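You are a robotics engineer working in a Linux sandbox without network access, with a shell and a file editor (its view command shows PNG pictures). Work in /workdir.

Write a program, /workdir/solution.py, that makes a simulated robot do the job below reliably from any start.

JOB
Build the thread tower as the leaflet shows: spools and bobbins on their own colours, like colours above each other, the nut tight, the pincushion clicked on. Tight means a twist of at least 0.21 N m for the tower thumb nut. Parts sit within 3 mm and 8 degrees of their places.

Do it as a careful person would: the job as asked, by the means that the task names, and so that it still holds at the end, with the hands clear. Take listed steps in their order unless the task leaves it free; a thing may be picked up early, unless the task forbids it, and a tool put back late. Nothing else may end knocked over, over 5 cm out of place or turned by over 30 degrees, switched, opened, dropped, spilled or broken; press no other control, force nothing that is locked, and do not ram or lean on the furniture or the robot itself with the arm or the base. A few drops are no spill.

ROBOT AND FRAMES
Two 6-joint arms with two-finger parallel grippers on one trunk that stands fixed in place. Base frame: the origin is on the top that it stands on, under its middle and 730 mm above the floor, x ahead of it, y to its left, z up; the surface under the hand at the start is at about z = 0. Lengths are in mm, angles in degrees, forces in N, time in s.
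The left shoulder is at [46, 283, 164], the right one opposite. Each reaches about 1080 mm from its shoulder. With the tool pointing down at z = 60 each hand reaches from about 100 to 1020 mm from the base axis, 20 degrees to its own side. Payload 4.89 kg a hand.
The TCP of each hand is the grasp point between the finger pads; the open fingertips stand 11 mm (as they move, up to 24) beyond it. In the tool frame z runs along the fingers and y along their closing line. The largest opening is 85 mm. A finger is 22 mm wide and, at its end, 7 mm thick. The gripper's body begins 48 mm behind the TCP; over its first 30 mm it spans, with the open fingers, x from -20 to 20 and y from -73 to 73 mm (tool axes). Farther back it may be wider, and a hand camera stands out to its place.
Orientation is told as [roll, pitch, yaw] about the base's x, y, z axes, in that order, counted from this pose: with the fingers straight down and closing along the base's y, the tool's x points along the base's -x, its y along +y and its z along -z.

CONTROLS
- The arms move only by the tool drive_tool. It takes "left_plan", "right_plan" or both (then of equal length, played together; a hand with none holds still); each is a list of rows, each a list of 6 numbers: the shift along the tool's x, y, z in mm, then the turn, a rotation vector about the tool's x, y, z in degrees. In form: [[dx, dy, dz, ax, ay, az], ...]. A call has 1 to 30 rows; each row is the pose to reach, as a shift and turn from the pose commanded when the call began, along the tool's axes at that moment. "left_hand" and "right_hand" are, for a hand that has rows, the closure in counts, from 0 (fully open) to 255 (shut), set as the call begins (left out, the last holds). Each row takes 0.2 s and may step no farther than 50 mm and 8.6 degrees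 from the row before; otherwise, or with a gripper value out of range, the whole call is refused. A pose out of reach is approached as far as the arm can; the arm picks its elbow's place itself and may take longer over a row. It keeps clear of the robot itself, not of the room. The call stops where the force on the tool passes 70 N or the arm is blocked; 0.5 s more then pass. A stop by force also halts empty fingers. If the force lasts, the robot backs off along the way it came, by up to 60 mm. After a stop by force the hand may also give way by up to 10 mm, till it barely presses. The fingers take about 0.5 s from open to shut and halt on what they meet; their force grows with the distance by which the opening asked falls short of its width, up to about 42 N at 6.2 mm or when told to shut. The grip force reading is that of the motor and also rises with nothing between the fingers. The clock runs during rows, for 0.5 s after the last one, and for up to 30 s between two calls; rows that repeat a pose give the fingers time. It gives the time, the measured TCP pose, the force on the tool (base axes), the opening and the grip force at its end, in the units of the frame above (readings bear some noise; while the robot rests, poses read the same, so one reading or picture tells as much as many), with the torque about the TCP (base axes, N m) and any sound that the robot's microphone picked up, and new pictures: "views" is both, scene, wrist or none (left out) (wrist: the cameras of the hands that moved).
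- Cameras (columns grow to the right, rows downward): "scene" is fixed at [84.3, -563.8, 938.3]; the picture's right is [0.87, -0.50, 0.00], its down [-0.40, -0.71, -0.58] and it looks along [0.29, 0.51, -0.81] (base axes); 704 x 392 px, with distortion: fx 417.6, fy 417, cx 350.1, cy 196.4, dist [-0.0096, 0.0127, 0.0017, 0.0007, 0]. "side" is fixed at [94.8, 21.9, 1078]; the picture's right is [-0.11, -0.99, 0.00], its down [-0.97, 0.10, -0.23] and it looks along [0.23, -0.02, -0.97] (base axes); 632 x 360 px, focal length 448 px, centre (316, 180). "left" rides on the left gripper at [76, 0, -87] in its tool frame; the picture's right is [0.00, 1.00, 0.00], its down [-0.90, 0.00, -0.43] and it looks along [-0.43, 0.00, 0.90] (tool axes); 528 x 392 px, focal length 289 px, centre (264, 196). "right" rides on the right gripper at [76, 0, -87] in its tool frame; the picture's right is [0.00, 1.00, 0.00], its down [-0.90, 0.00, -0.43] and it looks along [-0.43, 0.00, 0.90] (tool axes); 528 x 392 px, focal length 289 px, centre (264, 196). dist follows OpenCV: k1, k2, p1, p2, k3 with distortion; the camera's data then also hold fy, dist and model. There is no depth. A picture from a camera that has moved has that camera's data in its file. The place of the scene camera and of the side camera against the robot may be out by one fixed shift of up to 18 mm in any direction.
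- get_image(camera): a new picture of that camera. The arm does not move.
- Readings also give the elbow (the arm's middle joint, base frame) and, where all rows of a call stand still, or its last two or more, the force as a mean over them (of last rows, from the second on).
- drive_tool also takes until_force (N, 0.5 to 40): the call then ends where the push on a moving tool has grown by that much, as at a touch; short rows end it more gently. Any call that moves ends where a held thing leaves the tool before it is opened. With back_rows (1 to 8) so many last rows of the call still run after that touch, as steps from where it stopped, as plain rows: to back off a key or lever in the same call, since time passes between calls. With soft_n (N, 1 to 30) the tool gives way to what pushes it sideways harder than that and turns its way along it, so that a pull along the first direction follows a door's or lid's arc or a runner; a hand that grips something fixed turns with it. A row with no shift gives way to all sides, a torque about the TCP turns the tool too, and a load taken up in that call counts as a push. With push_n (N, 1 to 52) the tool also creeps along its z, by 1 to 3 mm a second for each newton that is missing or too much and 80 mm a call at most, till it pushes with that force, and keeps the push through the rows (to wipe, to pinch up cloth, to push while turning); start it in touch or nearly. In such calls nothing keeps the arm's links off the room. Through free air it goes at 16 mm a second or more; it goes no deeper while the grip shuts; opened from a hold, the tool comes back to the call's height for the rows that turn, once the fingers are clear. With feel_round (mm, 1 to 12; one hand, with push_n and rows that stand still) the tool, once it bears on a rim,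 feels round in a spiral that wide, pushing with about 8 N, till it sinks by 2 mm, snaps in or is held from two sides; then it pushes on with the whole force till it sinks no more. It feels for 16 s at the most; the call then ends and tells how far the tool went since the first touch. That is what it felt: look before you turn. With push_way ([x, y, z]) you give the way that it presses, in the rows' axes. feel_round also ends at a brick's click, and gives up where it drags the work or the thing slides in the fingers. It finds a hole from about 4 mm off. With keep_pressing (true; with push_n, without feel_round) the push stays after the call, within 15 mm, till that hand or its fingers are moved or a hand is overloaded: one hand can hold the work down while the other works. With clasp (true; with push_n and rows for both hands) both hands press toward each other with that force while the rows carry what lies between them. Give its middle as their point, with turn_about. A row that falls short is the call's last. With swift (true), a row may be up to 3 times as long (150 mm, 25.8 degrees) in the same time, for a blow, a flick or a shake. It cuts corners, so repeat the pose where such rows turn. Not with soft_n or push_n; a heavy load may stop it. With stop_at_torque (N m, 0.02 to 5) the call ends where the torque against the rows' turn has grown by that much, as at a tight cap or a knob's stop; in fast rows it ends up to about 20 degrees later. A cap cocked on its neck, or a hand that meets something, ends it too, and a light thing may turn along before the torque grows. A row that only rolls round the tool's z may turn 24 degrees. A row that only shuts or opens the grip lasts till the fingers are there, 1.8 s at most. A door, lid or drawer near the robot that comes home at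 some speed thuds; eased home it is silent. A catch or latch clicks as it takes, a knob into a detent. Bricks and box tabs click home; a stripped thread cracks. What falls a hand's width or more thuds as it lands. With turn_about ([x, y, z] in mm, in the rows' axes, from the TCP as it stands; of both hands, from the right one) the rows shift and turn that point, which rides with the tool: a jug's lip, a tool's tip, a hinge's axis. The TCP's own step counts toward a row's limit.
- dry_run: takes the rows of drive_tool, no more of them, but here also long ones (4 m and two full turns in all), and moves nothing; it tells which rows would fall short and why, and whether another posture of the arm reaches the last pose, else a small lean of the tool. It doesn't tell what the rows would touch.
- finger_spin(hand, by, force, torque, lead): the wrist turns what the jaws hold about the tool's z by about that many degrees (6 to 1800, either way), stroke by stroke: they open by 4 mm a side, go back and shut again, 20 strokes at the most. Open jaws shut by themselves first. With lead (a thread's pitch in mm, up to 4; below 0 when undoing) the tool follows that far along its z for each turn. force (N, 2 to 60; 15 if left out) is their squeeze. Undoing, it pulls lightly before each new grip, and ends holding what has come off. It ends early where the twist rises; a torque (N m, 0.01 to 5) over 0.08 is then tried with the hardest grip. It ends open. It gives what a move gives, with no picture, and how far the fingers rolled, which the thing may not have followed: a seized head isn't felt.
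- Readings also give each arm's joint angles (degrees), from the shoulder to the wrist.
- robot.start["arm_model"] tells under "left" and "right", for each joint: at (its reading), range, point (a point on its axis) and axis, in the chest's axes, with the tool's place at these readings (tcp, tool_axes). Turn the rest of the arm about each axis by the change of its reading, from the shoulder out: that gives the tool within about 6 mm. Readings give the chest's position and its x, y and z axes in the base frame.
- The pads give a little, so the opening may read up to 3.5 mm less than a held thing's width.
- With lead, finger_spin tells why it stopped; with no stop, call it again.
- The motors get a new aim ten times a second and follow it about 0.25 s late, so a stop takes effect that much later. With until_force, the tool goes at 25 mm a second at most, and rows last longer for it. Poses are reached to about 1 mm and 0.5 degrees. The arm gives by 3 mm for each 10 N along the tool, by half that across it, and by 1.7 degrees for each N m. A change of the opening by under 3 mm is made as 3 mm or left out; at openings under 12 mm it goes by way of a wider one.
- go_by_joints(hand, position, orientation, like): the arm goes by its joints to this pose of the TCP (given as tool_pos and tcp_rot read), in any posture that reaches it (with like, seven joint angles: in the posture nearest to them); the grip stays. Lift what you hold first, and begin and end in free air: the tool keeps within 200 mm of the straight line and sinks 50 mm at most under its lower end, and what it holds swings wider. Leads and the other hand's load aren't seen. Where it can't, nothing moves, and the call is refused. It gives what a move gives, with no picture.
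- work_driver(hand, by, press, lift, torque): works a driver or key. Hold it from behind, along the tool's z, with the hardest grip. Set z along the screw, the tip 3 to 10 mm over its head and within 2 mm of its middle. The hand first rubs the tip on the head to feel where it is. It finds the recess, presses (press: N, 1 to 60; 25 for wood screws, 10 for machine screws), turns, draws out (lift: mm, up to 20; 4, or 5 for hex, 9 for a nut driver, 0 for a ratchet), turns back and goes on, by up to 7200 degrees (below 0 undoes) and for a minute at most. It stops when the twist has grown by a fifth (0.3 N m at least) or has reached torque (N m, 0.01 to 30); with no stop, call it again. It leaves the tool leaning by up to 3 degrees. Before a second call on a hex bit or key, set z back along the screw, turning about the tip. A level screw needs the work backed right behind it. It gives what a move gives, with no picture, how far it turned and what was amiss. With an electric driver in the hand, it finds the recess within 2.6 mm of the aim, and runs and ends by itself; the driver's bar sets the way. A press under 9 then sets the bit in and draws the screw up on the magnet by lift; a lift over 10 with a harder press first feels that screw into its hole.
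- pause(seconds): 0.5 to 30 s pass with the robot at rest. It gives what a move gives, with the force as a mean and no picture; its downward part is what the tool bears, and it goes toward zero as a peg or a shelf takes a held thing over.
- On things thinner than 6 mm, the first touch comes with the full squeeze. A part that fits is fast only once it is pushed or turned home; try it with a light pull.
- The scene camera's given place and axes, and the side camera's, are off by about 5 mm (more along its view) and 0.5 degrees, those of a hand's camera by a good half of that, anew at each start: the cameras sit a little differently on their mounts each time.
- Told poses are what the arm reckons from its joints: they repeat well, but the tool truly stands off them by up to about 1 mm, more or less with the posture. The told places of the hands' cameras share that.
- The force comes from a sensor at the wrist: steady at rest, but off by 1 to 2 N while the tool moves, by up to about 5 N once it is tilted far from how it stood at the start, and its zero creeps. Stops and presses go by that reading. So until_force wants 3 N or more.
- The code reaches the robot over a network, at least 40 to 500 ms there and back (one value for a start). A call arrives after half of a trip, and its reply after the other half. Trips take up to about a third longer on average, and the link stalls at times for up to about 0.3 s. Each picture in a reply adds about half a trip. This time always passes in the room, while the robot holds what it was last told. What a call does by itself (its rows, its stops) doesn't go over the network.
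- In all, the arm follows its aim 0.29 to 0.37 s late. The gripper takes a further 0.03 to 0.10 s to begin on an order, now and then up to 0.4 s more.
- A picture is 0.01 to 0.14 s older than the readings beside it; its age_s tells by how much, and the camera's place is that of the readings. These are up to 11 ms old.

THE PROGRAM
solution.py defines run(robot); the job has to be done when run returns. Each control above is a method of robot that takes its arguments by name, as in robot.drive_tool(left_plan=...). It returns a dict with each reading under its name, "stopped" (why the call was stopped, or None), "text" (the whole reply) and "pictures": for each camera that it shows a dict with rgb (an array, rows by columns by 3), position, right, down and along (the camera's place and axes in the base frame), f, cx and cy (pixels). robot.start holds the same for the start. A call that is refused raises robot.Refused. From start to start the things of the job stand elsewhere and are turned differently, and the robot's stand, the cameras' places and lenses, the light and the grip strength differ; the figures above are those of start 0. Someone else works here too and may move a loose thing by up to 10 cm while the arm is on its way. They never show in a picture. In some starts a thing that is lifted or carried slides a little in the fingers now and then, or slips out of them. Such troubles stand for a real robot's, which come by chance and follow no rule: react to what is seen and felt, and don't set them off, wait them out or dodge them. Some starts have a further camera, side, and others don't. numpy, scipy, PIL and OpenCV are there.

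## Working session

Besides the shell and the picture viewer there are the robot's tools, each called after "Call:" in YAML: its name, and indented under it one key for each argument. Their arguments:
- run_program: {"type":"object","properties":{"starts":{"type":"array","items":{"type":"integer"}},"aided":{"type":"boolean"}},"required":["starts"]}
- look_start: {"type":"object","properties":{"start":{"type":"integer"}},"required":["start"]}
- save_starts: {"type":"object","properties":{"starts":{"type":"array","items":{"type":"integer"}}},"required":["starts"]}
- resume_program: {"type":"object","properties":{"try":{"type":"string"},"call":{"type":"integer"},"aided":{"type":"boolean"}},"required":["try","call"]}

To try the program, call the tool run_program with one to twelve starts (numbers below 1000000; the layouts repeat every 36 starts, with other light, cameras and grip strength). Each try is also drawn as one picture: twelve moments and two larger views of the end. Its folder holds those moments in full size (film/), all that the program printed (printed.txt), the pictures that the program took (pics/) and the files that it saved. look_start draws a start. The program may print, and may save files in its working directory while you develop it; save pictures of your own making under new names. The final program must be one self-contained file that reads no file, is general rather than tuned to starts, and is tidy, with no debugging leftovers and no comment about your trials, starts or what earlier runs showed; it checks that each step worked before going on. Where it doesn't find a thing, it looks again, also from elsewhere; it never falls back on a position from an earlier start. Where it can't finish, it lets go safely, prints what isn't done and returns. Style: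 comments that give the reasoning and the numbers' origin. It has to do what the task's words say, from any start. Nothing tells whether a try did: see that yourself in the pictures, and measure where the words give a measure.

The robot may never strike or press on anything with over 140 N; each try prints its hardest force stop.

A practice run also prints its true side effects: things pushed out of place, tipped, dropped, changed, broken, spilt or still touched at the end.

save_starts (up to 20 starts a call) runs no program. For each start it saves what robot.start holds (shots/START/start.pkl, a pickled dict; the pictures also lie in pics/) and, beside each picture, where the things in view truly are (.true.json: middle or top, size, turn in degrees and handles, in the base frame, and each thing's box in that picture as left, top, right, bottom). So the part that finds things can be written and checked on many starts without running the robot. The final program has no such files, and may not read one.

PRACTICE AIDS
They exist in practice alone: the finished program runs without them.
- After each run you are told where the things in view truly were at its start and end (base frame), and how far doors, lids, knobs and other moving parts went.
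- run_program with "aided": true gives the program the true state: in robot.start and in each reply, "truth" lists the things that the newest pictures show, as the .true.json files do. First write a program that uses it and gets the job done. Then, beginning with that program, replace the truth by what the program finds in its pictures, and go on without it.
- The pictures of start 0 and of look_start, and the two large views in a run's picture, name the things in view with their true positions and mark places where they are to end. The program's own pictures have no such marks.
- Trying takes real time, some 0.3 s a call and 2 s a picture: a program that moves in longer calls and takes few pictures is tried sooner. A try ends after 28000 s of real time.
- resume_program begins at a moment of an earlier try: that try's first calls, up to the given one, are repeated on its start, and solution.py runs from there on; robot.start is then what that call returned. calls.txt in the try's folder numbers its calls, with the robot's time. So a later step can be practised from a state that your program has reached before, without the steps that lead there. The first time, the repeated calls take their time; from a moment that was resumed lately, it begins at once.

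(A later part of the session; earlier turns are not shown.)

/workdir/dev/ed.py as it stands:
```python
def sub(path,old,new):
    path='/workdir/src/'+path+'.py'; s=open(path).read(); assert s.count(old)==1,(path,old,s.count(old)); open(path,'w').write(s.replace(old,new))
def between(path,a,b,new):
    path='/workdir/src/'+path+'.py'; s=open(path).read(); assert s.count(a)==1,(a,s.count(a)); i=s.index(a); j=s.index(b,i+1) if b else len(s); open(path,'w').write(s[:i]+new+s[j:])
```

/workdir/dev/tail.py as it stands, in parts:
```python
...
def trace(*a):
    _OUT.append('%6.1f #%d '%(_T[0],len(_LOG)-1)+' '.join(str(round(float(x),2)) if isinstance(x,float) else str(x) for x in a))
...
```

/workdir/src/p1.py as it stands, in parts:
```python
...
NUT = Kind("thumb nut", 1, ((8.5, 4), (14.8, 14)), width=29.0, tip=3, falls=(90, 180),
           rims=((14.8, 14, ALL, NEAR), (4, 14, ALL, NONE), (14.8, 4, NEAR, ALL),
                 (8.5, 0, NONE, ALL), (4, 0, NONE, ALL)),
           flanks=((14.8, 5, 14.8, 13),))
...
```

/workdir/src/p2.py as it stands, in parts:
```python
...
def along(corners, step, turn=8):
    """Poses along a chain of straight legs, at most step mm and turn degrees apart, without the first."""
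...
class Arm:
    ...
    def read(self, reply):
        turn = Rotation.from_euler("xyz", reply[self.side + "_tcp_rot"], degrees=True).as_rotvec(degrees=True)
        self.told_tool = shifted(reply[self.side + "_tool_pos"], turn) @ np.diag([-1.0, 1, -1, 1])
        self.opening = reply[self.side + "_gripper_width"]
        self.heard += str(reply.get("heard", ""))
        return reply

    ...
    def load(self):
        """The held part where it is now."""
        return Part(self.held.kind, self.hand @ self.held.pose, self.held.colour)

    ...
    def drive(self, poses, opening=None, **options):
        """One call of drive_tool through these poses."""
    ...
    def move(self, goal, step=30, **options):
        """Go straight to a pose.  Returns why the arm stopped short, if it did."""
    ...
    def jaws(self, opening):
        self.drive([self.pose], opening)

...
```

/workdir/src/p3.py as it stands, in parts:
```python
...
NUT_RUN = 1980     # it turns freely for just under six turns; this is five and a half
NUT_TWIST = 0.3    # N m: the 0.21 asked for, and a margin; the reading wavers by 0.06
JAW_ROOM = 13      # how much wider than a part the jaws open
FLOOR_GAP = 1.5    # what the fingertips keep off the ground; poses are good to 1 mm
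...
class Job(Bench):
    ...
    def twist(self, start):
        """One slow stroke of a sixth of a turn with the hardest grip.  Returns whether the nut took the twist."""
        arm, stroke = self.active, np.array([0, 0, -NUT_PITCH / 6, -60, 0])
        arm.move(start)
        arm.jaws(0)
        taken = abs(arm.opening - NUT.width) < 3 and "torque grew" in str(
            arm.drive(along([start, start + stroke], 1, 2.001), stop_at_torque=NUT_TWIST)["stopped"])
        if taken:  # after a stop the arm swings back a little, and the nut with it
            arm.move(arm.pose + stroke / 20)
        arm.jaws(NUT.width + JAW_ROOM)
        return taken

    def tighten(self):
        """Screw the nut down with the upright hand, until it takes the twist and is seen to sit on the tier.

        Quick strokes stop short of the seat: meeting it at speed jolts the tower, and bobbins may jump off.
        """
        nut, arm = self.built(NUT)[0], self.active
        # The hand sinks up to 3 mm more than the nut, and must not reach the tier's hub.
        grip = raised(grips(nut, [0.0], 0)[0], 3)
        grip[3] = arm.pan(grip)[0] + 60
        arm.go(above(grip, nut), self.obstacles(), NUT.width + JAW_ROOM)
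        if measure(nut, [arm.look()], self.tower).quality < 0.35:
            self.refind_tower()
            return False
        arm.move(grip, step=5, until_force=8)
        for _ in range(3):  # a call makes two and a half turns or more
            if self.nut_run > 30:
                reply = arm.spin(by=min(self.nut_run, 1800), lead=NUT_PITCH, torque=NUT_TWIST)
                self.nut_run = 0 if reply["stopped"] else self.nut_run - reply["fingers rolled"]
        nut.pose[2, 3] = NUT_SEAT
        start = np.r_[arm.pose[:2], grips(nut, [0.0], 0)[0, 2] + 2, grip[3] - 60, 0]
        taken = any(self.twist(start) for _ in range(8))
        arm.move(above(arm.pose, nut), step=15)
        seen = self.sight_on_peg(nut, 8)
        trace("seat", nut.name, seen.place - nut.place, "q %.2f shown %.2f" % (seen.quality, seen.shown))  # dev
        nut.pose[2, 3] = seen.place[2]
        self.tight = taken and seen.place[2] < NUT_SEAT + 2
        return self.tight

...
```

```bash
cd /workdir && cat dev/build.sh dev/tail.py dev/x_drop.py dev/rep.py dev/ed.py dev/tr.sh dev/pics.py dev/ld.py; ls; ls tries 2>/dev/null | tail -20
```

```text
#!/bin/bash
cd /workdir
if [ "$1" = final ]; then cat src/p1.py src/p2.py src/p3.py | grep -v '# dev$' > solution.py
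else cat src/p1.py src/p2.py src/p3.py $1 dev/tail.py > solution.py; fi
python3 -c "import ast;ast.parse(open('solution.py').read())"; wc -l solution.py


# ---- dev harness
import pickle as _pk, traceback as _tb, time as _tm
np.set_printoptions(precision=2, suppress=True, linewidth=250)
_T=[0.0]; _LOG=[]; _OUT=[]
def trace(*a):
    _OUT.append('%6.1f #%d '%(_T[0],len(_LOG)-1)+' '.join(str(round(float(x),2)) if isinstance(x,float) else str(x) for x in a))
def truth(part,yaw=0.0):
    for n,k,o in _LOG[::-1]:
        if isinstance(o,dict) and o.get('pictures'):
            c=apply(part.pose,part.kind.height/2*UP)
            t=[x for x in o.get('truth') or [] if part.kind.name.split()[-1] == x['name'].split()[-1] and (part.kind.name in x['name'])]
            if not t: return ''
            x=min(t,key=lambda x:norm(x['centre']-c))
            return 'TRUE %s tilt %s'%((frame(yaw=yaw)[:3,:3].T@(x['centre']-c)).round(1),x['tilt'])+(' dyaw %.1f'%wrapped(x['yaw']-part.yaw) if part.kind.spots else '')
    return ''
def extras(r): return [l[:95] for l in r['text'].split('\n') if not l.startswith(('left','right','chest','time','head'))]
class _Rec:
    def __init__(s,r): s.r=r; s.start=r.start; s.Refused=r.Refused; _LOG.append(('start',{},{k:v for k,v in r.start.items() if k!='pictures'}))
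    def __getattr__(s,n):
        def f(**k):
            try: o=getattr(s.r,n)(**k)
            except s.r.Refused as e: _LOG.append((n,k,str(e))); raise
            _LOG.append((n,k,{a:b for a,b in o.items() if a!='truth' or o.get('pictures')})); _T[0]=o.get('time',_T[0]); return o
        return f
_run=run
def run(robot):
    t=_tm.process_time()
    try: _run(_Rec(robot))
    except Exception: trace('CRASH',_tb.format_exc()); print(_tb.format_exc())
    trace('cpu',_tm.process_time()-t)
    open('trace.txt','w').write('\n'.join(_OUT)+'\n'); _pk.dump(_LOG,open('log.pkl','wb'))


def _build(self):
    global LEANS
    left, right = self.arms
    self.park(left)
    self.tower = [self.find_base(right)]
    self.middle = self.base.place[1]
    self.survey(right)
    base = self.find_base(left)
    left.offset = self.base.place - base.place
    self.survey(left)
    lay = abs(self.middle + 39) < 4
    rng = np.random.default_rng(int(abs(self.base.place[0]) * 10))
    todo = [p for k in (BOBBIN, THIMBLE, SHORT, LONG, SPOOL, NUT, CUSHION, TOP, TIER) for p in self.loose if p.kind is k and (p.colour is None or p.colour < (3 if k is BOBBIN else 1))]
    shots = []
    for part in todo:
        try:
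            arm = self.arm_for(part.place); self.use(arm)
            LEANS = (-30, -20, 0, 20, 40) if not part.kind.spots else (0,)
            self.take(arm, part, part.pose)
            start = arm.pose
            if lay and not part.kind.spots:
                g = raised(start, 70); g[4] += 90 if g[4] < -15 else -60
                arm.go(g, self.obstacles())
                g[2] = 10
                arm.move(g, step=5, until_force=4)
            else:
                g = raised(start, rng.uniform(50, 90)); g[4] += rng.uniform(20, 60) * (1 if g[4] < 10 else -1) * (0.4 if part.kind.spots else 1)
                arm.move(raised(start, g[2] - start[2])); arm.move(g)
            arm.held = None
            arm.jaws(part.kind.width + 20)
            arm.move(raised(arm.pose, 70))
            place = part.place * [1, 1, 0]
            ids = []
            for yaw, d in ((60, 340), (-30, 340), (-120, 340), (-75, 230), (15, 230), (105, 230)):
                self.look_at(arm, place, yaw * arm.sign, 0, d); ids.append(len(_LOG) - 1)
            shots.append((part.name, arm.side, place, ids))
            trace("SHOT", shots[-1])
        except Trouble as t:
            trace("TROUBLE", t); arm.held = None; arm.jaws(85)
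    _LOG.append(("meta", {}, dict(shots=shots, cal={a.side: (a.mount, a.offset) for a in self.arms}, base=self.base.pose)))
Job.build = _build
# rep.py RUN [pics]: one compact block a start, from trace.txt and log.pkl
import sys,glob,re,pickle,numpy as np,cv2
ims=[]
for d in sorted(glob.glob(f'/workdir/runs/{sys.argv[1]}*'),key=lambda d:int(d.split('start')[1])):
    T=[re.sub(r'\s+',' ',l).strip().replace('[ ','[').replace(' ]',']') for l in open(d+'/trace.txt')]
    L=pickle.load(open(d+'/log.pkl','rb'))
    q=lambda l:float(re.search(r' q (-?[\d.]+)',l).group(1)); sh=lambda l:float(re.search(r'shown ([\d.]+)',l).group(1))
    sel=lambda w:[l for l in T if len(l.split())>2 and l.split()[2]==w]
    mn=lambda w:'%s %.2f'%(w,min(map(q,sel(w)),default=9))
    heard=[(i,o['heard']) for i,(n,k,o) in enumerate(L) if isinstance(o,dict) and o.get('heard')]
    tw=[(o['stopped'] or '-')[11:17] for n,k,o in L if 'stop_at_torque' in k]
    print(d[14:],'|',mn('review'),'minshown %.2f'%min(map(sh,sel('review')),default=9),len(sel('review')),'|',mn('seat'),mn('tower'),mn('true'),'| twist',tw,'| heard',heard,'| pushed',len(sel('pushed')),'felt',[l.split()[1] for l in sel('felt')],'dry',len(sel('dry')),T[-1].split()[-2:])
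    for l in T:
        w=l.split()[2] if len(l.split())>2 else ''
        if w in ('TROUBLE','CRASH','doubt','gone','put','inspect','bad') or w=='true' and (abs(float(l.split()[4]))>2 or q(l)<.55): print('     ',l[:150 if w!='inspect' else 210])
    H=sel('hold')
    for a,b in zip(H[::2],H[1::2]):
        if q(b)-q(a)>0.13 or q(b)<0.6: print('     ',b[:130],'| stayed',q(a))
    if len(sys.argv)>2:
        P=[o for n,k,o in L if isinstance(o,dict) and o.get('pictures')]
        base=[l for l in sel('base')][-1]; c=np.array([float(x) for x in re.search(r'\[(.*?)\]',base).group(1).split()])+[0,0,105]
        for o in (P[-6],P[-4]):
            p=list(o['pictures'].values())[0]; v=np.array([p['right'],p['down'],p['along']])@(c-p['position']); u=v[:2]/v[2]*p['f']+[p['cx'],p['cy']]; k=100/(105*p['f']/v[2])
            im=cv2.warpAffine(np.array(p['rgb']),np.array([[-k,0,100+k*u[0]],[0,-k,100+k*u[1]]]),(200,200),flags=cv2.INTER_CUBIC)[...,::-1].copy()
            cv2.putText(im,d.split('start')[1],(3,14),0,.5,(255,0,255),2); ims.append(im)
if ims:
    n=min(8,len(ims)); ims+=[ims[0]*0]*(-len(ims)%n); cv2.imwrite('/workdir/tmp/a.png',np.vstack([np.hstack(ims[i:i+n]) for i in range(0,len(ims),n)]))

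def sub(path,old,new):
    path='/workdir/src/'+path+'.py'; s=open(path).read(); assert s.count(old)==1,(path,old,s.count(old)); open(path,'w').write(s.replace(old,new))
def between(path,a,b,new):
    path='/workdir/src/'+path+'.py'; s=open(path).read(); assert s.count(a)==1,(a,s.count(a)); i=s.index(a); j=s.index(b,i+1) if b else len(s); open(path,'w').write(s[:i]+new+s[j:])
#!/bin/bash
# tr.sh run from to
awk -v a=$2 -v b=$3 '{n=substr($2,2)+0} n>=a&&n<=b' /workdir/runs/$1/trace.txt | sed 's/the force on the tool changed.*//; s/  */ /g; s/\[ /[/g; s/ \]/]/g; s/{} \[\]//; s/stopped in row/stop/' | cut -c1-${4:-210}
# usage: pics.py out.png scale run:idx[:x0,y0,x1,y1] ...
import pickle,sys,numpy as np,cv2
out=sys.argv[1]; sc=float(sys.argv[2]); ims=[]; C={}
for a in sys.argv[3:]:
    p=a.split(':'); d=p[0]
    if d not in C: C={d:pickle.load(open(f'/workdir/runs/{d}/log.pkl','rb'))}
    for i in p[1].split('+'):
        i=int(i)
        while not (isinstance(C[d][i][2],dict) and C[d][i][2].get('pictures')): i-=1
        for cam,pic in C[d][i][2]['pictures'].items():
            im=np.array(pic['rgb'])[:,:,::-1]
            if len(p)>2:
                x0,y0,x1,y1=map(int,p[2].split(',')); im=im[y0:y1,x0:x1]
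            im=cv2.resize(im,None,fx=sc,fy=sc,interpolation=cv2.INTER_CUBIC)
            cv2.putText(im,f'{d} #{i}',(4,14),0,0.45,(0,255,255),1); ims.append(im)
h=max(i.shape[0] for i in ims); w=max(i.shape[1] for i in ims); n=max(1,1600//w); n=min(n,len(ims))
S=np.zeros((h*-(-len(ims)//n),w*n,3),np.uint8)
for k,i in enumerate(ims): S[k//n*h:k//n*h+i.shape[0],k%n*w:k%n*w+i.shape[1]]=i
cv2.imwrite(out,S)
import sys,pickle,types,numpy as np,cv2
sys.path.insert(0,'/workdir/dev')
np.set_printoptions(precision=2,suppress=True,linewidth=200)
M=types.ModuleType('M'); sys.modules['M']=M
exec(compile(''.join(open(f'/workdir/src/p{i}.py').read() for i in (1,2,3)),'sol','exec'),M.__dict__)
M.trace=lambda *a:None; M.truth=lambda *a:''; M.extras=lambda r:''
def log(run): return pickle.load(open(f'/workdir/runs/{run}/log.pkl','rb'))
def view(L,i,cal):
    o=L[i][2]; side=list(o['pictures'])[0]
    a=M.Arm.__new__(M.Arm); a.side=side; a.heard=''; a.mount,a.offset=cal[side]; a.read(o)
    v=M.View(o['pictures'][side],a); v.raw=np.array(o['pictures'][side]['rgb']); v.truth=o.get('truth'); return v
def crop(v,p,half,size=260,gain=1.3):
    c=v.pixels(M.apply(M.inverse(v.pose),p)); h=half*v.focus/M.norm(v.eye-p); k=size/2/h
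    A=np.array([[k,0,size/2-k*c[0]],[0,k,size/2-k*c[1]]])
    return np.clip(cv2.warpAffine(v.raw.astype(np.float32),A,(size,size),flags=cv2.INTER_CUBIC)*gain,0,255).astype(np.uint8)[...,::-1].copy()
def sheet(ims,n,out='/workdir/tmp/a.png'):
    ims=list(ims)+[np.zeros_like(ims[0])]*(-len(ims)%n)
    cv2.imwrite(out,np.vstack([np.hstack(ims[i:i+n]) for i in range(0,len(ims),n)]))
from viz import overlay
class FA(M.Arm):
    def __init__(s,side,start):
        s.side=side; s.sign=1 if side=='left' else -1; s.mount=np.eye(4); s.offset=np.zeros(3); s.heard=''; s.held=None
        s.shoulder=np.add(start["arm_model"][side]["point"][0], start["chest position"])
def bearings(L,hook=None):
    """Replay the first look round; returns the Job and a function giving the view of call i."""
    P=[x[2] for x in L if isinstance(x[2],dict) and x[2].get('pictures')][:16]
    J=M.Job.__new__(M.Job); J.arms=[FA(s,L[0][2]) for s in ('left','right')]; J.active=None; J.tower=[]; J.loose=[]; J.trays={}; J.furniture=[]; J.felt=[]; J.searches=0; J.park=lambda a:None
    def mk(o):
        a=J.arms['right' in o['pictures']]; a.read(o); v=M.View(o['pictures'][a.side],a); v.raw=np.array(o['pictures'][a.side]['rgb']); v.truth=o.get('truth'); return v
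    J.look_at=lambda *a: mk(P.pop(0))
    if hook: hook(J)
    try: J.get_bearings()
    except IndexError: print('MORE',[k.name for k in M.LOOSE_KINDS if J.lacking(k)])
    return J,lambda i: mk(L[i][2])
dev
pics
runs
shots
solution.py
src
start0
tmp
```

```bash
cd /workdir && cat > dev/tq.py <<'EOF'
import sys,glob,pickle,numpy as np
for d in sorted(glob.glob(f'/workdir/runs/{sys.argv[1]}*')):
    L=pickle.load(open(d+'/log.pkl','rb'))
    I=[i for i,(n,k,o) in enumerate(L) if 'stop_at_torque' in k]
    if not I: continue
    side='left' if 'left_plan' in L[I[0]][1] else 'right'
    i=I[-1]
    print(d[14:],len(I),[ (round(L[j][2][side+'_ft_torque'][2],2),round(L[j][2][side+'_tcp_rot'][2],1),round(L[j][2][side+'_contact_force'][2],1)) for j in range(i-2,i+3)], L[i][2]['stopped'][:80], L[i][2][side+'_gripper_force'])
EOF
python3 dev/tq.py 030; ls runs | tail -8; du -sh runs; df -h /workdir | tail -1
```

```text
030_start11 4 [(0.0, 45.8, -0.1), (0.01, 45.7, 0.5), (-0.13, 31.6, -0.2), (0.38, 29.6, 0.0), (-0.01, 29.1, 0.2)] stopped in row 8 (right hand): the torque grew by the amount asked; the commande 27.4
030_start13 4 [(-0.01, 36.9, 0.2), (0.07, 37.0, 0.5), (-0.23, 11.5, 0.1), (0.39, 9.8, 0.2), (-0.01, 9.2, 0.2)] stopped in row 14 (right hand): the torque grew by the amount asked; the command 34.6
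030_start7 4 [(0.04, 39.2, 0.3), (0.04, 39.1, -0.2), (-0.14, 29.3, -0.8), (0.36, 27.4, -1.0), (0.05, 26.8, -1.0)] stopped in row 6 (right hand): the torque grew by the amount asked; the commande 29.9
030_start8 4 [(0.02, 49.1, -0.3), (0.04, 49.1, 0.5), (-0.12, 44.5, -0.4), (0.36, 42.7, -0.3), (0.01, 41.6, -0.2)] stopped in row 4 (right hand): the torque grew by the amount asked; the commande 27.5
026_start7
027_start7
028_start7
029_start7
030_start11
030_start13
030_start7
030_start8
2.7G	runs
/dev/vda        252G  4.2G   78G   6% /
```

```bash
cd /workdir && cp -r src tmp/src_v4 && cat > tmp/e.py <<'EOF'
import sys; sys.path.insert(0,'dev')
from ed import *
sub('p2','''        self.opening = reply[self.side + "_gripper_width"]
''','''        self.opening = reply[self.side + "_gripper_width"]
        self.torque = reply[self.side + "_ft_torque"][2]
''')
between('p3','''        taken = abs(arm.opening - NUT.width) < 3 and "torque grew"''','''    def tighten''','''        if abs(arm.opening - NUT.width) < 3:
            stopped = arm.drive(along([start, start + stroke], 1, 2.001), stop_at_torque=NUT_TWIST)["stopped"]
            if stopped:  # after a stop the arm swings back a little: bear against the nut again
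                arm.move(arm.pose + stroke / 20)
        taken = arm.torque > NUT_TIGHT
        trace("twist", arm.torque)  # dev
        arm.jaws(NUT.width + JAW_ROOM)
        return taken

''')
sub('p3','''NUT_TWIST = 0.3    # N m: the 0.21 asked for, and a margin; the reading wavers by 0.06
''','''NUT_TIGHT = 0.27   # N m: the 0.21 asked for, and the 0.06 by which the reading wavers
NUT_TWIST = 0.3    # N m at which a stroke stops
''')
EOF
python3 tmp/e.py && dev/build.sh
```

```text
1674 solution.py
```

Call:
run_program:
  starts: [36,37,38,39,40,41,42,45]

```text
start 36: the program ran to its end; ended at 822 s after 456 calls; force stops 0; side effects: none; picture: runs/031_start36/film.png
truly, at the start (base frame, mm): thread tower base middle [320.0, -40.0, 93.0], turned -90.0 degrees; wooden spool middle [432.0, 312.0, 30.0], turned 177.0 degrees; matching bobbin middle [361.0, 239.0, 13.0], turned 133.0 degrees; wooden spool middle [358.0, 326.0, 30.0], turned -90.0 degrees; matching bobbin middle [295.0, 226.0, 13.0], turned -179.0 degrees; wooden spool middle [400.0, 186.0, 30.0], turned -31.0 degrees; matching bobbin middle [238.0, 326.0, 13.0], turned -90.0 degrees; wooden spool middle [261.0, 177.0, 30.0], turned -101.0 degrees; matching bobbin middle [486.0, 170.0, 6.0], turned -153.0 degrees; wooden spool middle [422.0, 260.0, 30.0], turned -90.0 degrees; matching bobbin middle [229.0, 221.0, 13.0], turned -171.0 degrees; wooden spool middle [489.0, 251.0, 23.0], turned -58.0 degrees; matching bobbin middle [307.0, 295.0, 13.0], turned -56.0 degrees; long column middle [395.0, 132.0, 39.0], turned -3.0 degrees; short column middle [342.0, 132.0, 21.0], turned -90.0 degrees; bobbin tier middle [412.0, -382.0, 20.0], turned -90.0 degrees
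truly, at the end (base frame, mm): thread tower base middle [395.0, -45.0, 93.0], turned -91.0 degrees; wooden spool middle [334.0, -78.0, 45.0], turned -178.0 degrees; matching bobbin middle [412.0, -215.0, 13.0], turned 19.0 degrees; wooden spool middle [394.0, -115.0, 45.0], turned -90.0 degrees; matching bobbin middle [394.0, -94.0, 100.0], turned -178.0 degrees; wooden spool middle [455.0, -80.0, 45.0], turned -31.0 degrees; matching bobbin middle [437.0, -70.0, 100.0], turned -96.0 degrees; wooden spool middle [456.0, -11.0, 45.0], turned -101.0 degrees; matching bobbin middle [439.0, -21.0, 100.0], turned -154.0 degrees; wooden spool middle [397.0, 25.0, 45.0], turned -91.0 degrees; matching bobbin middle [397.0, 5.0, 100.0], turned -161.0 degrees; wooden spool middle [336.0, -9.0, 45.0], turned -58.0 degrees; matching bobbin middle [353.0, -19.0, 100.0], turned -58.0 degrees; long column middle [396.0, -45.0, 54.0], turned 0.0 degrees; short column middle [395.0, -45.0, 126.0], turned -94.0 degrees; bobbin tier middle [395.0, -44.0, 99.0], turned -92.0 degrees
The thread tower is built.

start 37: the program ran to its end; ended at 837 s after 452 calls; force stops 0; side effects: none; picture: runs/031_start37/film.png
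truly, at the start (base frame, mm): thread tower base middle [358.0, -41.0, 93.0], turned 86.0 degrees; wooden spool middle [429.0, 284.0, 30.0], turned -40.0 degrees; matching bobbin middle [489.0, 327.0, 6.0], turned -153.0 degrees; wooden spool middle [358.0, 326.0, 30.0], turned -90.0 degrees; matching bobbin middle [340.0, 192.0, 13.0], turned 144.0 degrees; wooden spool middle [278.0, 320.0, 30.0], turned 89.0 degrees; matching bobbin middle [387.0, 187.0, 13.0], turned -135.0 degrees; wooden spool middle [482.0, 152.0, 23.0], turned -82.0 degrees; matching bobbin middle [265.0, 253.0, 13.0], turned -44.0 degrees; wooden spool middle [480.0, 211.0, 23.0], turned -39.0 degrees; matching bobbin middle [268.0, 212.0, 13.0], turned 99.0 degrees; wooden spool middle [369.0, 255.0, 30.0], turned -119.0 degrees; matching bobbin middle [490.0, 266.0, 6.0], turned -114.0 degrees; long column middle [390.0, 115.0, 39.0], turned -122.0 degrees; short column middle [342.0, 132.0, 21.0], turned -90.0 degrees; bobbin tier middle [412.0, -382.0, 20.0], turned -90.0 degrees
truly, at the end (base frame, mm): thread tower base middle [357.0, -41.0, 93.0], turned 86.0 degrees; wooden spool middle [420.0, -10.0, 45.0], turned -41.0 degrees; matching bobbin middle [402.0, -19.0, 100.0], turned -153.0 degrees; wooden spool middle [363.0, 29.0, 45.0], turned -90.0 degrees; matching bobbin middle [362.0, 9.0, 100.0], turned 144.0 degrees; wooden spool middle [300.0, -1.0, 45.0], turned 73.0 degrees; matching bobbin middle [317.0, -12.0, 100.0], turned -133.0 degrees; wooden spool middle [295.0, -72.0, 45.0], turned -88.0 degrees; matching bobbin middle [312.0, -62.0, 100.0], turned -45.0 degrees; wooden spool middle [353.0, -110.0, 45.0], turned -35.0 degrees; matching bobbin middle [354.0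, -90.0, 100.0], turned 100.0 degrees; wooden spool middle [415.0, -80.0, 45.0], turned -122.0 degrees; matching bobbin middle [398.0, -69.0, 100.0], turned -113.0 degrees; long column middle [358.0, -40.0, 54.0], turned -121.0 degrees; short column middle [357.0, -41.0, 126.0], turned -89.0 degrees; bobbin tier middle [357.0, -41.0, 99.0], turned 85.0 degrees
Trouble: the green spool has been moved.
The thread tower is built.

start 38: the program ran to its end; ended at 845 s after 454 calls; force stops 0; side effects: none; picture: runs/031_start38/film.png
truly, at the start (base frame, mm): thread tower base middle [308.0, -30.0, 93.0], turned -88.0 degrees; wooden spool middle [366.0, 260.0, 30.0], turned -8.0 degrees; matching bobbin middle [238.0, 260.0, 13.0], turned -90.0 degrees; wooden spool middle [488.0, 225.0, 23.0], turned -2.0 degrees; matching bobbin middle [318.0, 258.0, 13.0], turned 110.0 degrees; wooden spool middle [493.0, 294.0, 23.0], turned 112.0 degrees; matching bobbin middle [395.0, 194.0, 13.0], turned 20.0 degrees; wooden spool middle [312.0, 319.0, 30.0], turned -65.0 degrees; matching bobbin middle [348.0, 216.0, 13.0], turned -43.0 degrees; wooden spool middle [422.0, 260.0, 30.0], turned -90.0 degrees; matching bobbin middle [272.0, 196.0, 13.0], turned 3.0 degrees; wooden spool middle [477.0, 147.0, 23.0], turned -31.0 degrees; matching bobbin middle [435.0, 198.0, 13.0], turned -147.0 degrees; long column middle [381.0, 117.0, 39.0], turned -64.0 degrees; short column middle [329.0, 117.0, 21.0], turned 106.0 degrees; bobbin tier middle [412.0, -382.0, 20.0], turned -90.0 degrees
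truly, at the end (base frame, mm): thread tower base middle [307.0, -30.0, 93.0], turned -88.0 degrees; wooden spool middle [248.0, -67.0, 45.0], turned -8.0 degrees; matching bobbin middle [265.0, -57.0, 100.0], turned -75.0 degrees; wooden spool middle [310.0, -101.0, 45.0], turned -35.0 degrees; matching bobbin middle [310.0, -80.0, 100.0], turned 109.0 degrees; wooden spool middle [369.0, -63.0, 45.0], turned 112.0 degrees; matching bobbin middle [352.0, -54.0, 100.0], turned 15.0 degrees; wooden spool middle [366.0, 7.0, 45.0], turned -65.0 degrees; matching bobbin middle [351.0, -4.0, 100.0], turned -43.0 degrees; wooden spool middle [304.0, 39.0, 45.0], turned -90.0 degrees; matching bobbin middle [307.0, 20.0, 100.0], turned 3.0 degrees; wooden spool middle [246.0, 2.0, 45.0], turned -30.0 degrees; matching bobbin middle [264.0, -7.0, 100.0], turned 38.0 degrees; long column middle [308.0, -30.0, 54.0], turned -66.0 degrees; short column middle [308.0, -30.0, 126.0], turned 107.0 degrees; bobbin tier middle [308.0, -30.0, 99.0], turned -88.0 degrees
The thread tower is built.

start 39: the program ran to its end; ended at 1100 s after 567 calls; force stops 0; side effects: none; picture: runs/031_start39/film.png
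truly, at the start (base frame, mm): thread tower base middle [271.0, 9.0, 93.0], turned -95.0 degrees; wooden spool middle [285.0, 378.0, 30.0], turned -152.0 degrees; matching bobbin middle [247.0, 284.0, 13.0], turned -107.0 degrees; wooden spool middle [440.0, 344.0, 23.0], turned -44.0 degrees; matching bobbin middle [334.0, 330.0, 13.0], turned 86.0 degrees; wooden spool middle [372.0, 244.0, 30.0], turned -90.0 degrees; matching bobbin middle [227.0, 377.0, 13.0], turned -159.0 degrees; wooden spool middle [441.0, 267.0, 23.0], turned 110.0 degrees; matching bobbin middle [189.0, 228.0, 13.0], turned 30.0 degrees; wooden spool middle [372.0, 310.0, 30.0], turned -90.0 degrees; matching bobbin middle [442.0, 199.0, 6.0], turned -76.0 degrees; wooden spool middle [285.0, 237.0, 30.0], turned 68.0 degrees; matching bobbin middle [298.0, 304.0, 13.0], turned 78.0 degrees; long column middle [363.0, 194.0, 39.0], turned -120.0 degrees; short column middle [277.0, 180.0, 21.0], turned -99.0 degrees; bobbin tier middle [362.0, -332.0, 20.0], turned -90.0 degrees
truly, at the end (base frame, mm): thread tower base middle [273.0, 12.0, 93.0], turned -94.0 degrees; wooden spool middle [210.0, -18.0, 45.0], turned -151.0 degrees; matching bobbin middle [228.0, -7.0, 100.0], turned -170.0 degrees; wooden spool middle [268.0, -57.0, 45.0], turned -22.0 degrees; matching bobbin middle [268.0, -37.0, 100.0], turned 86.0 degrees; wooden spool middle [331.0, -27.0, 45.0], turned -89.0 degrees; matching bobbin middle [314.0, -17.0, 100.0], turned -146.0 degrees; wooden spool middle [336.0, 42.0, 45.0], turned 106.0 degrees; matching bobbin middle [319.0, 33.0, 100.0], turned 31.0 degrees; wooden spool middle [278.0, 82.0, 45.0], turned -88.0 degrees; matching bobbin middle [278.0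, 62.0, 100.0], turned -52.0 degrees; wooden spool middle [215.0, 52.0, 45.0], turned 92.0 degrees; matching bobbin middle [233.0, 42.0, 100.0], turned 48.0 degrees; long column middle [273.0, 13.0, 54.0], turned -125.0 degrees; short column middle [273.0, 13.0, 126.0], turned -113.0 degrees; bobbin tier middle [273.0, 13.0, 99.0], turned -96.0 degrees
Trouble: the purple spool slipped out of the fingers.
Trouble: the thimble has been moved.
The thread tower is built.

start 40: the program ran to its end; ended at 968 s after 465 calls; force stops 0; side effects: none; picture: runs/031_start40/film.png
truly, at the start (base frame, mm): thread tower base middle [303.0, -26.0, 93.0], turned -91.0 degrees; wooden spool middle [342.0, 279.0, 30.0], turned -117.0 degrees; matching bobbin middle [238.0, 260.0, 13.0], turned -90.0 degrees; wooden spool middle [352.0, 333.0, 30.0], turned -67.0 degrees; matching bobbin middle [282.0, 285.0, 13.0], turned 29.0 degrees; wooden spool middle [493.0, 264.0, 23.0], turned 25.0 degrees; matching bobbin middle [238.0, 326.0, 13.0], turned -90.0 degrees; wooden spool middle [419.0, 254.0, 30.0], turned -136.0 degrees; matching bobbin middle [224.0, 155.0, 13.0], turned 159.0 degrees; wooden spool middle [432.0, 197.0, 30.0], turned 117.0 degrees; matching bobbin middle [238.0, 194.0, 13.0], turned -90.0 degrees; wooden spool middle [303.0, 191.0, 30.0], turned -75.0 degrees; matching bobbin middle [362.0, 201.0, 13.0], turned -115.0 degrees; long column middle [415.0, 132.0, 39.0], turned -90.0 degrees; short column middle [407.0, 339.0, 21.0], turned 141.0 degrees; bobbin tier middle [412.0, -382.0, 20.0], turned -90.0 degrees
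truly, at the end (base frame, mm): thread tower base middle [302.0, -25.0, 93.0], turned -91.0 degrees; wooden spool middle [242.0, -59.0, 45.0], turned -116.0 degrees; matching bobbin middle [259.0, -48.0, 100.0], turned -81.0 degrees; wooden spool middle [302.0, -95.0, 45.0], turned -63.0 degrees; matching bobbin middle [301.0, -74.0, 100.0], turned 27.0 degrees; wooden spool middle [363.0, -61.0, 45.0], turned 25.0 degrees; matching bobbin middle [344.0, -51.0, 100.0], turned -96.0 degrees; wooden spool middle [363.0, 9.0, 45.0], turned -136.0 degrees; matching bobbin middle [346.0, -2.0, 100.0], turned 32.0 degrees; wooden spool middle [303.0, 45.0, 45.0], turned 116.0 degrees; matching bobbin middle [304.0, 25.0, 100.0], turned -41.0 degrees; wooden spool middle [242.0, 11.0, 45.0], turned -71.0 degrees; matching bobbin middle [260.0, 1.0, 100.0], turned -121.0 degrees; long column middle [302.0, -25.0, 54.0], turned -99.0 degrees; short column middle [302.0, -25.0, 126.0], turned 126.0 degrees; bobbin tier middle [302.0, -25.0, 99.0], turned -92.0 degrees
The thread tower is built.

start 41: the program ran to its end; ended at 867 s after 459 calls; force stops 0; side effects: none; picture: runs/031_start41/film.png
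truly, at the start (base frame, mm): thread tower base middle [310.0, 71.0, 93.0], turned -92.0 degrees; wooden spool middle [491.0, 267.0, 23.0], turned -130.0 degrees; matching bobbin middle [485.0, 329.0, 6.0], turned 172.0 degrees; wooden spool middle [320.0, 428.0, 30.0], turned -17.0 degrees; matching bobbin middle [224.0, 250.0, 13.0], turned 177.0 degrees; wooden spool middle [416.0, 426.0, 30.0], turned -151.0 degrees; matching bobbin middle [287.0, 370.0, 13.0], turned 50.0 degrees; wooden spool middle [492.0, 425.0, 23.0], turned 104.0 degrees; matching bobbin middle [296.0, 294.0, 13.0], turned -90.0 degrees; wooden spool middle [422.0, 360.0, 30.0], turned -90.0 degrees; matching bobbin middle [260.0, 418.0, 13.0], turned -33.0 degrees; wooden spool middle [358.0, 294.0, 30.0], turned -90.0 degrees; matching bobbin middle [289.0, 260.0, 13.0], turned -95.0 degrees; long column middle [415.0, 232.0, 39.0], turned -90.0 degrees; short column middle [370.0, 226.0, 21.0], turned -77.0 degrees; bobbin tier middle [412.0, -282.0, 20.0], turned -90.0 degrees
truly, at the end (base frame, mm): thread tower base middle [309.0, 71.0, 93.0], turned -92.0 degrees; wooden spool middle [247.0, 39.0, 45.0], turned -129.0 degrees; matching bobbin middle [264.0, 48.0, 100.0], turned 174.0 degrees; wooden spool middle [306.0, 1.0, 45.0], turned -17.0 degrees; matching bobbin middle [306.0, 21.0, 100.0], turned 117.0 degrees; wooden spool middle [368.0, 34.0, 45.0], turned -152.0 degrees; matching bobbin middle [351.0, 44.0, 100.0], turned 49.0 degrees; wooden spool middle [370.0, 104.0, 45.0], turned 104.0 degrees; matching bobbin middle [354.0, 94.0, 100.0], turned -90.0 degrees; wooden spool middle [311.0, 141.0, 45.0], turned -90.0 degrees; matching bobbin middle [312.0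, 120.0, 100.0], turned 18.0 degrees; wooden spool middle [250.0, 108.0, 45.0], turned -88.0 degrees; matching bobbin middle [267.0, 98.0, 100.0], turned -75.0 degrees; long column middle [309.0, 71.0, 54.0], turned -88.0 degrees; short column middle [309.0, 71.0, 126.0], turned -81.0 degrees; bobbin tier middle [309.0, 71.0, 99.0], turned -93.0 degrees
The thread tower is built.

start 42: the program ran to its end; ended at 860 s after 445 calls; force stops 0; side effects: none; picture: runs/031_start42/film.png
truly, at the start (base frame, mm): thread tower base middle [324.0, 66.0, 93.0], turned -87.0 degrees; wooden spool middle [379.0, 289.0, 30.0], turned -78.0 degrees; matching bobbin middle [255.0, 381.0, 13.0], turned 155.0 degrees; wooden spool middle [408.0, 415.0, 30.0], turned 2.0 degrees; matching bobbin middle [307.0, 390.0, 13.0], turned -156.0 degrees; wooden spool middle [489.0, 328.0, 23.0], turned -19.0 degrees; matching bobbin middle [270.0, 329.0, 13.0], turned 157.0 degrees; wooden spool middle [493.0, 257.0, 23.0], turned 47.0 degrees; matching bobbin middle [220.0, 306.0, 13.0], turned 92.0 degrees; wooden spool middle [489.0, 389.0, 23.0], turned -143.0 degrees; matching bobbin middle [435.0, 339.0, 13.0], turned -148.0 degrees; wooden spool middle [356.0, 378.0, 30.0], turned -84.0 degrees; matching bobbin middle [301.0, 255.0, 13.0], turned 116.0 degrees; long column middle [415.0, 232.0, 39.0], turned -90.0 degrees; short column middle [342.0, 232.0, 21.0], turned -90.0 degrees; bobbin tier middle [408.0, -300.0, 20.0], turned -90.0 degrees
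truly, at the end (base frame, mm): thread tower base middle [324.0, 66.0, 93.0], turned -87.0 degrees; wooden spool middle [265.0, 28.0, 45.0], turned -78.0 degrees; matching bobbin middle [282.0, 39.0, 100.0], turned -180.0 degrees; wooden spool middle [326.0, -4.0, 45.0], turned 3.0 degrees; matching bobbin middle [325.0, 16.0, 100.0], turned -158.0 degrees; wooden spool middle [386.0, 34.0, 45.0], turned -34.0 degrees; matching bobbin middle [368.0, 43.0, 100.0], turned 156.0 degrees; wooden spool middle [382.0, 103.0, 45.0], turned 53.0 degrees; matching bobbin middle [365.0, 92.0, 100.0], turned 76.0 degrees; wooden spool middle [320.0, 135.0, 45.0], turned -111.0 degrees; matching bobbin middle [321.0, 115.0, 100.0], turned -87.0 degrees; wooden spool middle [262.0, 98.0, 45.0], turned -83.0 degrees; matching bobbin middle [279.0, 88.0, 100.0], turned 116.0 degrees; long column middle [324.0, 65.0, 54.0], turned -93.0 degrees; short column middle [324.0, 65.0, 126.0], turned -92.0 degrees; bobbin tier middle [324.0, 66.0, 99.0], turned -87.0 degrees
The thread tower is built.

start 45: the program ran to its end; ended at 882 s after 444 calls; force stops 0; side effects: none; picture: runs/031_start45/film.png
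truly, at the start (base frame, mm): thread tower base middle [305.0, -53.0, 93.0], turned -89.0 degrees; wooden spool middle [488.0, 276.0, 23.0], turned 31.0 degrees; matching bobbin middle [251.0, 242.0, 13.0], turned 155.0 degrees; wooden spool middle [424.0, 311.0, 30.0], turned -59.0 degrees; matching bobbin middle [300.0, 233.0, 13.0], turned -111.0 degrees; wooden spool middle [243.0, 315.0, 30.0], turned -63.0 degrees; matching bobbin middle [359.0, 334.0, 13.0], turned -101.0 degrees; wooden spool middle [358.0, 260.0, 30.0], turned -90.0 degrees; matching bobbin middle [296.0, 194.0, 13.0], turned -90.0 degrees; wooden spool middle [422.0, 260.0, 30.0], turned -90.0 degrees; matching bobbin middle [238.0, 194.0, 13.0], turned -90.0 degrees; wooden spool middle [356.0, 214.0, 30.0], turned -6.0 degrees; matching bobbin middle [296.0, 326.0, 13.0], turned -90.0 degrees; long column middle [394.0, 118.0, 39.0], turned -178.0 degrees; short column middle [341.0, 144.0, 21.0], turned -97.0 degrees; bobbin tier middle [412.0, -382.0, 20.0], turned -90.0 degrees
truly, at the end (base frame, mm): thread tower base middle [224.0, -49.0, 93.0], turned -90.0 degrees; wooden spool middle [164.0, -84.0, 45.0], turned 29.0 degrees; matching bobbin middle [181.0, -73.0, 100.0], turned 153.0 degrees; wooden spool middle [224.0, -118.0, 45.0], turned -59.0 degrees; matching bobbin middle [224.0, -98.0, 100.0], turned -111.0 degrees; wooden spool middle [285.0, -83.0, 45.0], turned -80.0 degrees; matching bobbin middle [267.0, -74.0, 100.0], turned 174.0 degrees; wooden spool middle [284.0, -13.0, 45.0], turned -91.0 degrees; matching bobbin middle [268.0, -24.0, 100.0], turned -90.0 degrees; wooden spool middle [223.0, 22.0, 45.0], turned -91.0 degrees; matching bobbin middle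 [225.0, 1.0, 100.0], turned -46.0 degrees; wooden spool middle [164.0, -14.0, 45.0], turned -6.0 degrees; matching bobbin middle [181.0, -24.0, 100.0], turned -66.0 degrees; long column middle [224.0, -48.0, 54.0], turned -178.0 degrees; short column middle [224.0, -49.0, 126.0], turned -103.0 degrees; bobbin tier middle [224.0, -49.0, 99.0], turned -90.0 degrees
The thread tower is built.
```

```bash
cd /workdir && python3 dev/rep.py 031 pics; python3 dev/tq.py 031 | cut -c1-150; grep -n "review" runs/031_start36/trace.txt
```

```text
031_start36 | review 0.43 minshown 1.10 14 | seat 0.71 tower 0.61 true 0.62 | twist ['', '', '', 'row 10'] | heard [(290, 'thud'), (434, 'snap')] | pushed 7 felt [] dry 0 ['cpu', '32.94']
      317.1 #206 true up 2.7 -2.6 q 0.72
      513.0 #339 true up 4.1 -4.0 q 0.62
      307.1 #201 hold bobbin tier [-0.22 0.82 0.92] [-0. -0.08 -0.3] q 0.70 shown 0.87 | stayed 0.56
031_start37 | review 0.52 minshown 1.08 14 | seat 0.69 tower 0.64 true 0.59 | twist ['', '', '', 'row 11'] | heard [(431, 'snap')] | pushed 5 felt ['#206'] dry 0 ['cpu', '37.95']
      85.9 #55 TROUBLE the green spool has been moved
      118.0 #74 inspect spool [475.69 61.04 23.] guess 0.77/0 ['0.74/0', '0.31/90'] ['0.75/1', '0.32/49'] [-0. 0.57 0.] conv 0.09
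      334.9 #207 true up 6.7 -2.9 q 0.86
      776.1 #410 hold thimble [6.15 0.57 -8.24] [0. 1.42 -0.] q 0.56 shown 1.00 | stayed 0.71
031_start38 | review 0.68 minshown 1.04 14 | seat 0.68 tower 0.66 true 0.60 | twist ['', '', '', 'row 10', 'row 3 '] | heard [(433, 'snap')] | pushed 11 felt [] dry 0 ['cpu', '32.37']
      516.9 #333 true up 2.1 -1.9 q 0.60
      511.1 #330 hold thimble tier [-0.38 -1.27 0.7] [-0.04 -2.34 -1.46] q 0.58 shown 0.84 | stayed 0.61
031_start39 | review 0.56 minshown 1.10 14 | seat 0.56 tower 0.68 true 0.59 | twist ['', '', '', 'row 12'] | heard [(547, 'snap')] | pushed 12 felt ['#398', '#427'] dry 3 ['cpu', '52.01']
      97.5 #59 TROUBLE the purple spool slipped out of the fingers
      132.8 #78 inspect spool [250.06 243.91 23.] guess 0.82/90 ['0.87/90', '0.26/0', '0.23/0'] ['0.89/90', '0.27/1', '0.23/1', '0.36/26'] [0.08 0.09 0.] conv 0.22
      280.4 #167 put down [260. 229.18 22.68 -105. 5.] tilt 90
      300.1 #179 inspect spool [260.4 229.36 23.4] guess 0.00/90 ['0.81/90', '0.23/0'] ['0.81/90', '0.25/2', '0.53/70', '0.38/49'] [-0.82 -0.39 -0.4] conv 0.16
      313.8 #188 put down [340. 249.18 23.16 -105. 0.] tilt 90
      334.6 #201 inspect spool [340.44 249.11 23.] guess 0.00/90 ['0.87/90', '0.28/0', '0.26/0'] ['0.89/90', '0.28/3', '0.28/2', '0.62/100', '0.49/76', '0.34/49'] [-0.61 0.03 0.] conv 0.22
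      352.1 #210 put down [340. 269.18 30.11 0. 75.] tilt 1
      371.6 #222 inspect spool [340.44 269.34 30.81] guess 0.00/1 ['0.81/0', '0.36/90'] ['0.83/1', '0.35/90', '0.34/71'] [-1.05 -0.41 -0.81] conv 0.16
      681.1 #401 doubt short column [0.92 3.07 0.] q 0.82 shown 0.64
      728.4 #428 true up 4.9 -4.5 q 0.59
      952.0 #477 TROUBLE the thimble has been moved
      990.9 #496 inspect thimble [209.47 229.69 18.] guess 0.70/0 ['0.74/0', '0.44/97', '0.37/180'] ['0.83/4', '0.49/101'] [-0.07 0.22 0.] conv 0.33
      620.5 #378 hold yellow bobbin [-1.15 -0.31 3.03] [0. 11.53 -0.] q 0.88 shown 0.82 | stayed 0.73
      1060.2 #542 hold pincushion [0.34 -0.5 6.36] [0. -0.68 -0.] q 0.66 shown 0.77 | stayed 0.17
031_start40 | review 0.58 minshown 1.10 14 | seat 0.64 tower 0.72 true 0.60 | twist ['', '', '', 'row 14'] | heard [(444, 'snap')] | pushed 12 felt ['#163', '#324'] dry 0 ['cpu', '33.11']
      296.6 #167 doubt long column [-0.66 -1.69 0.] q 0.78 shown 0.68
      363.1 #205 true up 2.6 -2.8 q 0.83
      588.8 #327 doubt short column [-1.15 1.95 0.] q 0.63 shown 0.64
      650.1 #364 hold thumb nut [5.02 -0.52 -9.21] [-0. -8.15 0.] q 0.46 shown 1.00 | stayed 0.7
      895.5 #424 hold thimble [6.09 -0.71 -8.34] [0. 1.73 -0.] q 0.59 shown 0.97 | stayed 0.82
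      923.3 #439 hold pincushion [4.36 -0.82 -4.24] [-0. 3.88 -0.] q 0.57 shown 0.88 | stayed 0.7
031_start41 | review 0.65 minshown 1.04 14 | seat 0.55 tower 0.68 true 0.56 | twist ['', '', '', '', 'row 9 '] | heard [(438, 'snap')] | pushed 13 felt ['#202'] dry 0 ['cpu', '33.29']
      329.3 #204 true up 3.2 -3.3 q 0.76
      334.3 #208 doubt bobbin tier [1.43 -2.43 0.] q 0.90 shown 0.70
      370.0 #229 hold orange bobbin [-1.29 0.56 1.77] [-0. 3.75 0.] q 0.77 shown 0.84 | stayed 0.57
      828.3 #434 hold pincushion [2.35 -0.74 -3.29] [-0. -15.83 -0.] q 0.57 shown 0.79 | stayed 0.75
031_start42 | review 0.54 minshown 1.10 14 | seat 0.69 tower 0.62 true 0.59 | twist ['', '', '', 'row 9 '] | heard [(424, 'snap')] | pushed 8 felt [] dry 0 ['cpu', '33.7']
      326.2 #198 doubt bobbin tier [-0.02 1.71 0.] q 0.81 shown 0.70
      537.7 #333 true up 2.9 -2.9 q 0.59
      770.0 #388 hold thimble [2.75 -0.49 -2.93] [0. 0.34 0.] q 0.58 shown 0.97 | stayed 0.64
031_start45 | review 0.53 minshown 1.10 14 | seat 0.53 tower 0.57 true 0.55 | twist ['', '', '', 'row 12'] | heard [(423, 'snap')] | pushed 6 felt ['#388'] dry 0 ['cpu', '32.2']
      317.9 #187 hold bobbin tier [-0.46 -1.2 1.78] [0. 0.07 -0.26] q 0.90 shown 0.68 | stayed 0.76
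      816.6 #403 hold thimble [-1.85 -0.59 -3.48] [-0. 15.85 -0.] q 0.49 shown 1.00 | stayed 0.63
031_start36 4 [(0.02, 32.9, -0.2), (0.04, 32.9, 0.7), (-0.14, 15.4, 0.0), (0.36, 13.6, -0.2), (0.0, 13.0, -0.3)] stopped in row 10 (right hand): the t
031_start37 4 [(0.0, 35.9, -0.4), (-0.09, 35.9, 0.3), (-0.24, 16.3, 0.1), (0.35, 14.2, 0.1), (0.0, 13.6, 0.0)] stopped in row 11 (right hand): the tor
031_start38 5 [(0.0, 40.7, 0.0), (0.11, 40.8, 1.1), (-0.22, 38.6, 0.3), (0.4, 37.2, 0.0), (-0.01, 36.1, 0.1)] stopped in row 3 (right hand): the torqu
031_start39 4 [(0.03, 47.4, 0.5), (0.03, 47.4, 0.3), (-0.18, 26.6, 0.0), (0.37, 24.6, 0.2), (0.01, 23.8, 0.1)] stopped in row 12 (right hand): the tor
031_start40 4 [(-0.02, 41.6, 0.0), (-0.02, 41.4, -0.9), (-0.15, 15.3, -0.4), (0.34, 13.5, -0.3), (-0.02, 12.9, -0.2)] stopped in row 14 (right hand): 
031_start41 5 [(0.02, 49.2, -0.7), (0.0, 49.2, -0.4), (-0.03, 34.1, -0.4), (0.31, 32.2, 0.1), (0.02, 31.4, -0.1)] stopped in row 9 (right hand): the t
031_start42 4 [(0.01, 47.5, -0.5), (0.07, 47.5, -0.5), (-0.08, 32.0, -0.8), (0.53, 30.5, -0.2), (0.01, 29.3, -0.3)] stopped in row 9 (right hand): the
031_start45 4 [(0.0, 46.9, 0.1), (-0.01, 46.8, 0.6), (-0.22, 25.2, 0.9), (0.31, 23.4, -0.1), (-0.01, 22.6, 0.5)] stopped in row 12 (right hand): the t
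605: 814.8 #451 review green spool [-0.41  0.09  0.  ] q 0.66 shown 1.77
606: 814.8 #451 review yellow spool [-0.    0.55  0.  ] q 0.64 shown 1.75
607: 814.8 #451 review purple spool [ 0.47 -0.38  0.  ] q 0.76 shown 1.74
608: 814.8 #451 review blue spool [ 0.22 -0.24  0.  ] q 0.77 shown 1.79
609: 814.8 #451 review red spool [-0.13  0.43  0.  ] q 0.77 shown 1.77
610: 814.8 #451 review orange spool [ 0.16 -0.02  0.  ] q 0.73 shown 1.82
611: 814.8 #451 review green bobbin [-0.66 -0.7   0.  ] q 0.62 shown 1.10
612: 814.8 #451 review blue bobbin [ 0.01 -0.03  0.  ] q 0.75 shown 1.18
613: 814.8 #451 review orange bobbin [0.36 0.38 0.  ] q 0.70 shown 1.20
614: 814.8 #451 review red bobbin [-3.05 -0.13  0.  ] q 0.43 shown 1.10
615: 814.8 #451 review purple bobbin [-0.14 -0.24  0.  ] q 0.79 shown 1.14
616: 814.8 #451 review yellow bobbin [-0.38  0.3   0.  ] q 0.67 shown 1.14
617: 814.8 #451 review thimble [ 0.2  -0.13  0.  ] q 0.67 shown 3.00
618: 814.8 #451 review thimble [ 0.14 -0.03  0.  ] q 0.65 shown 3.00
```

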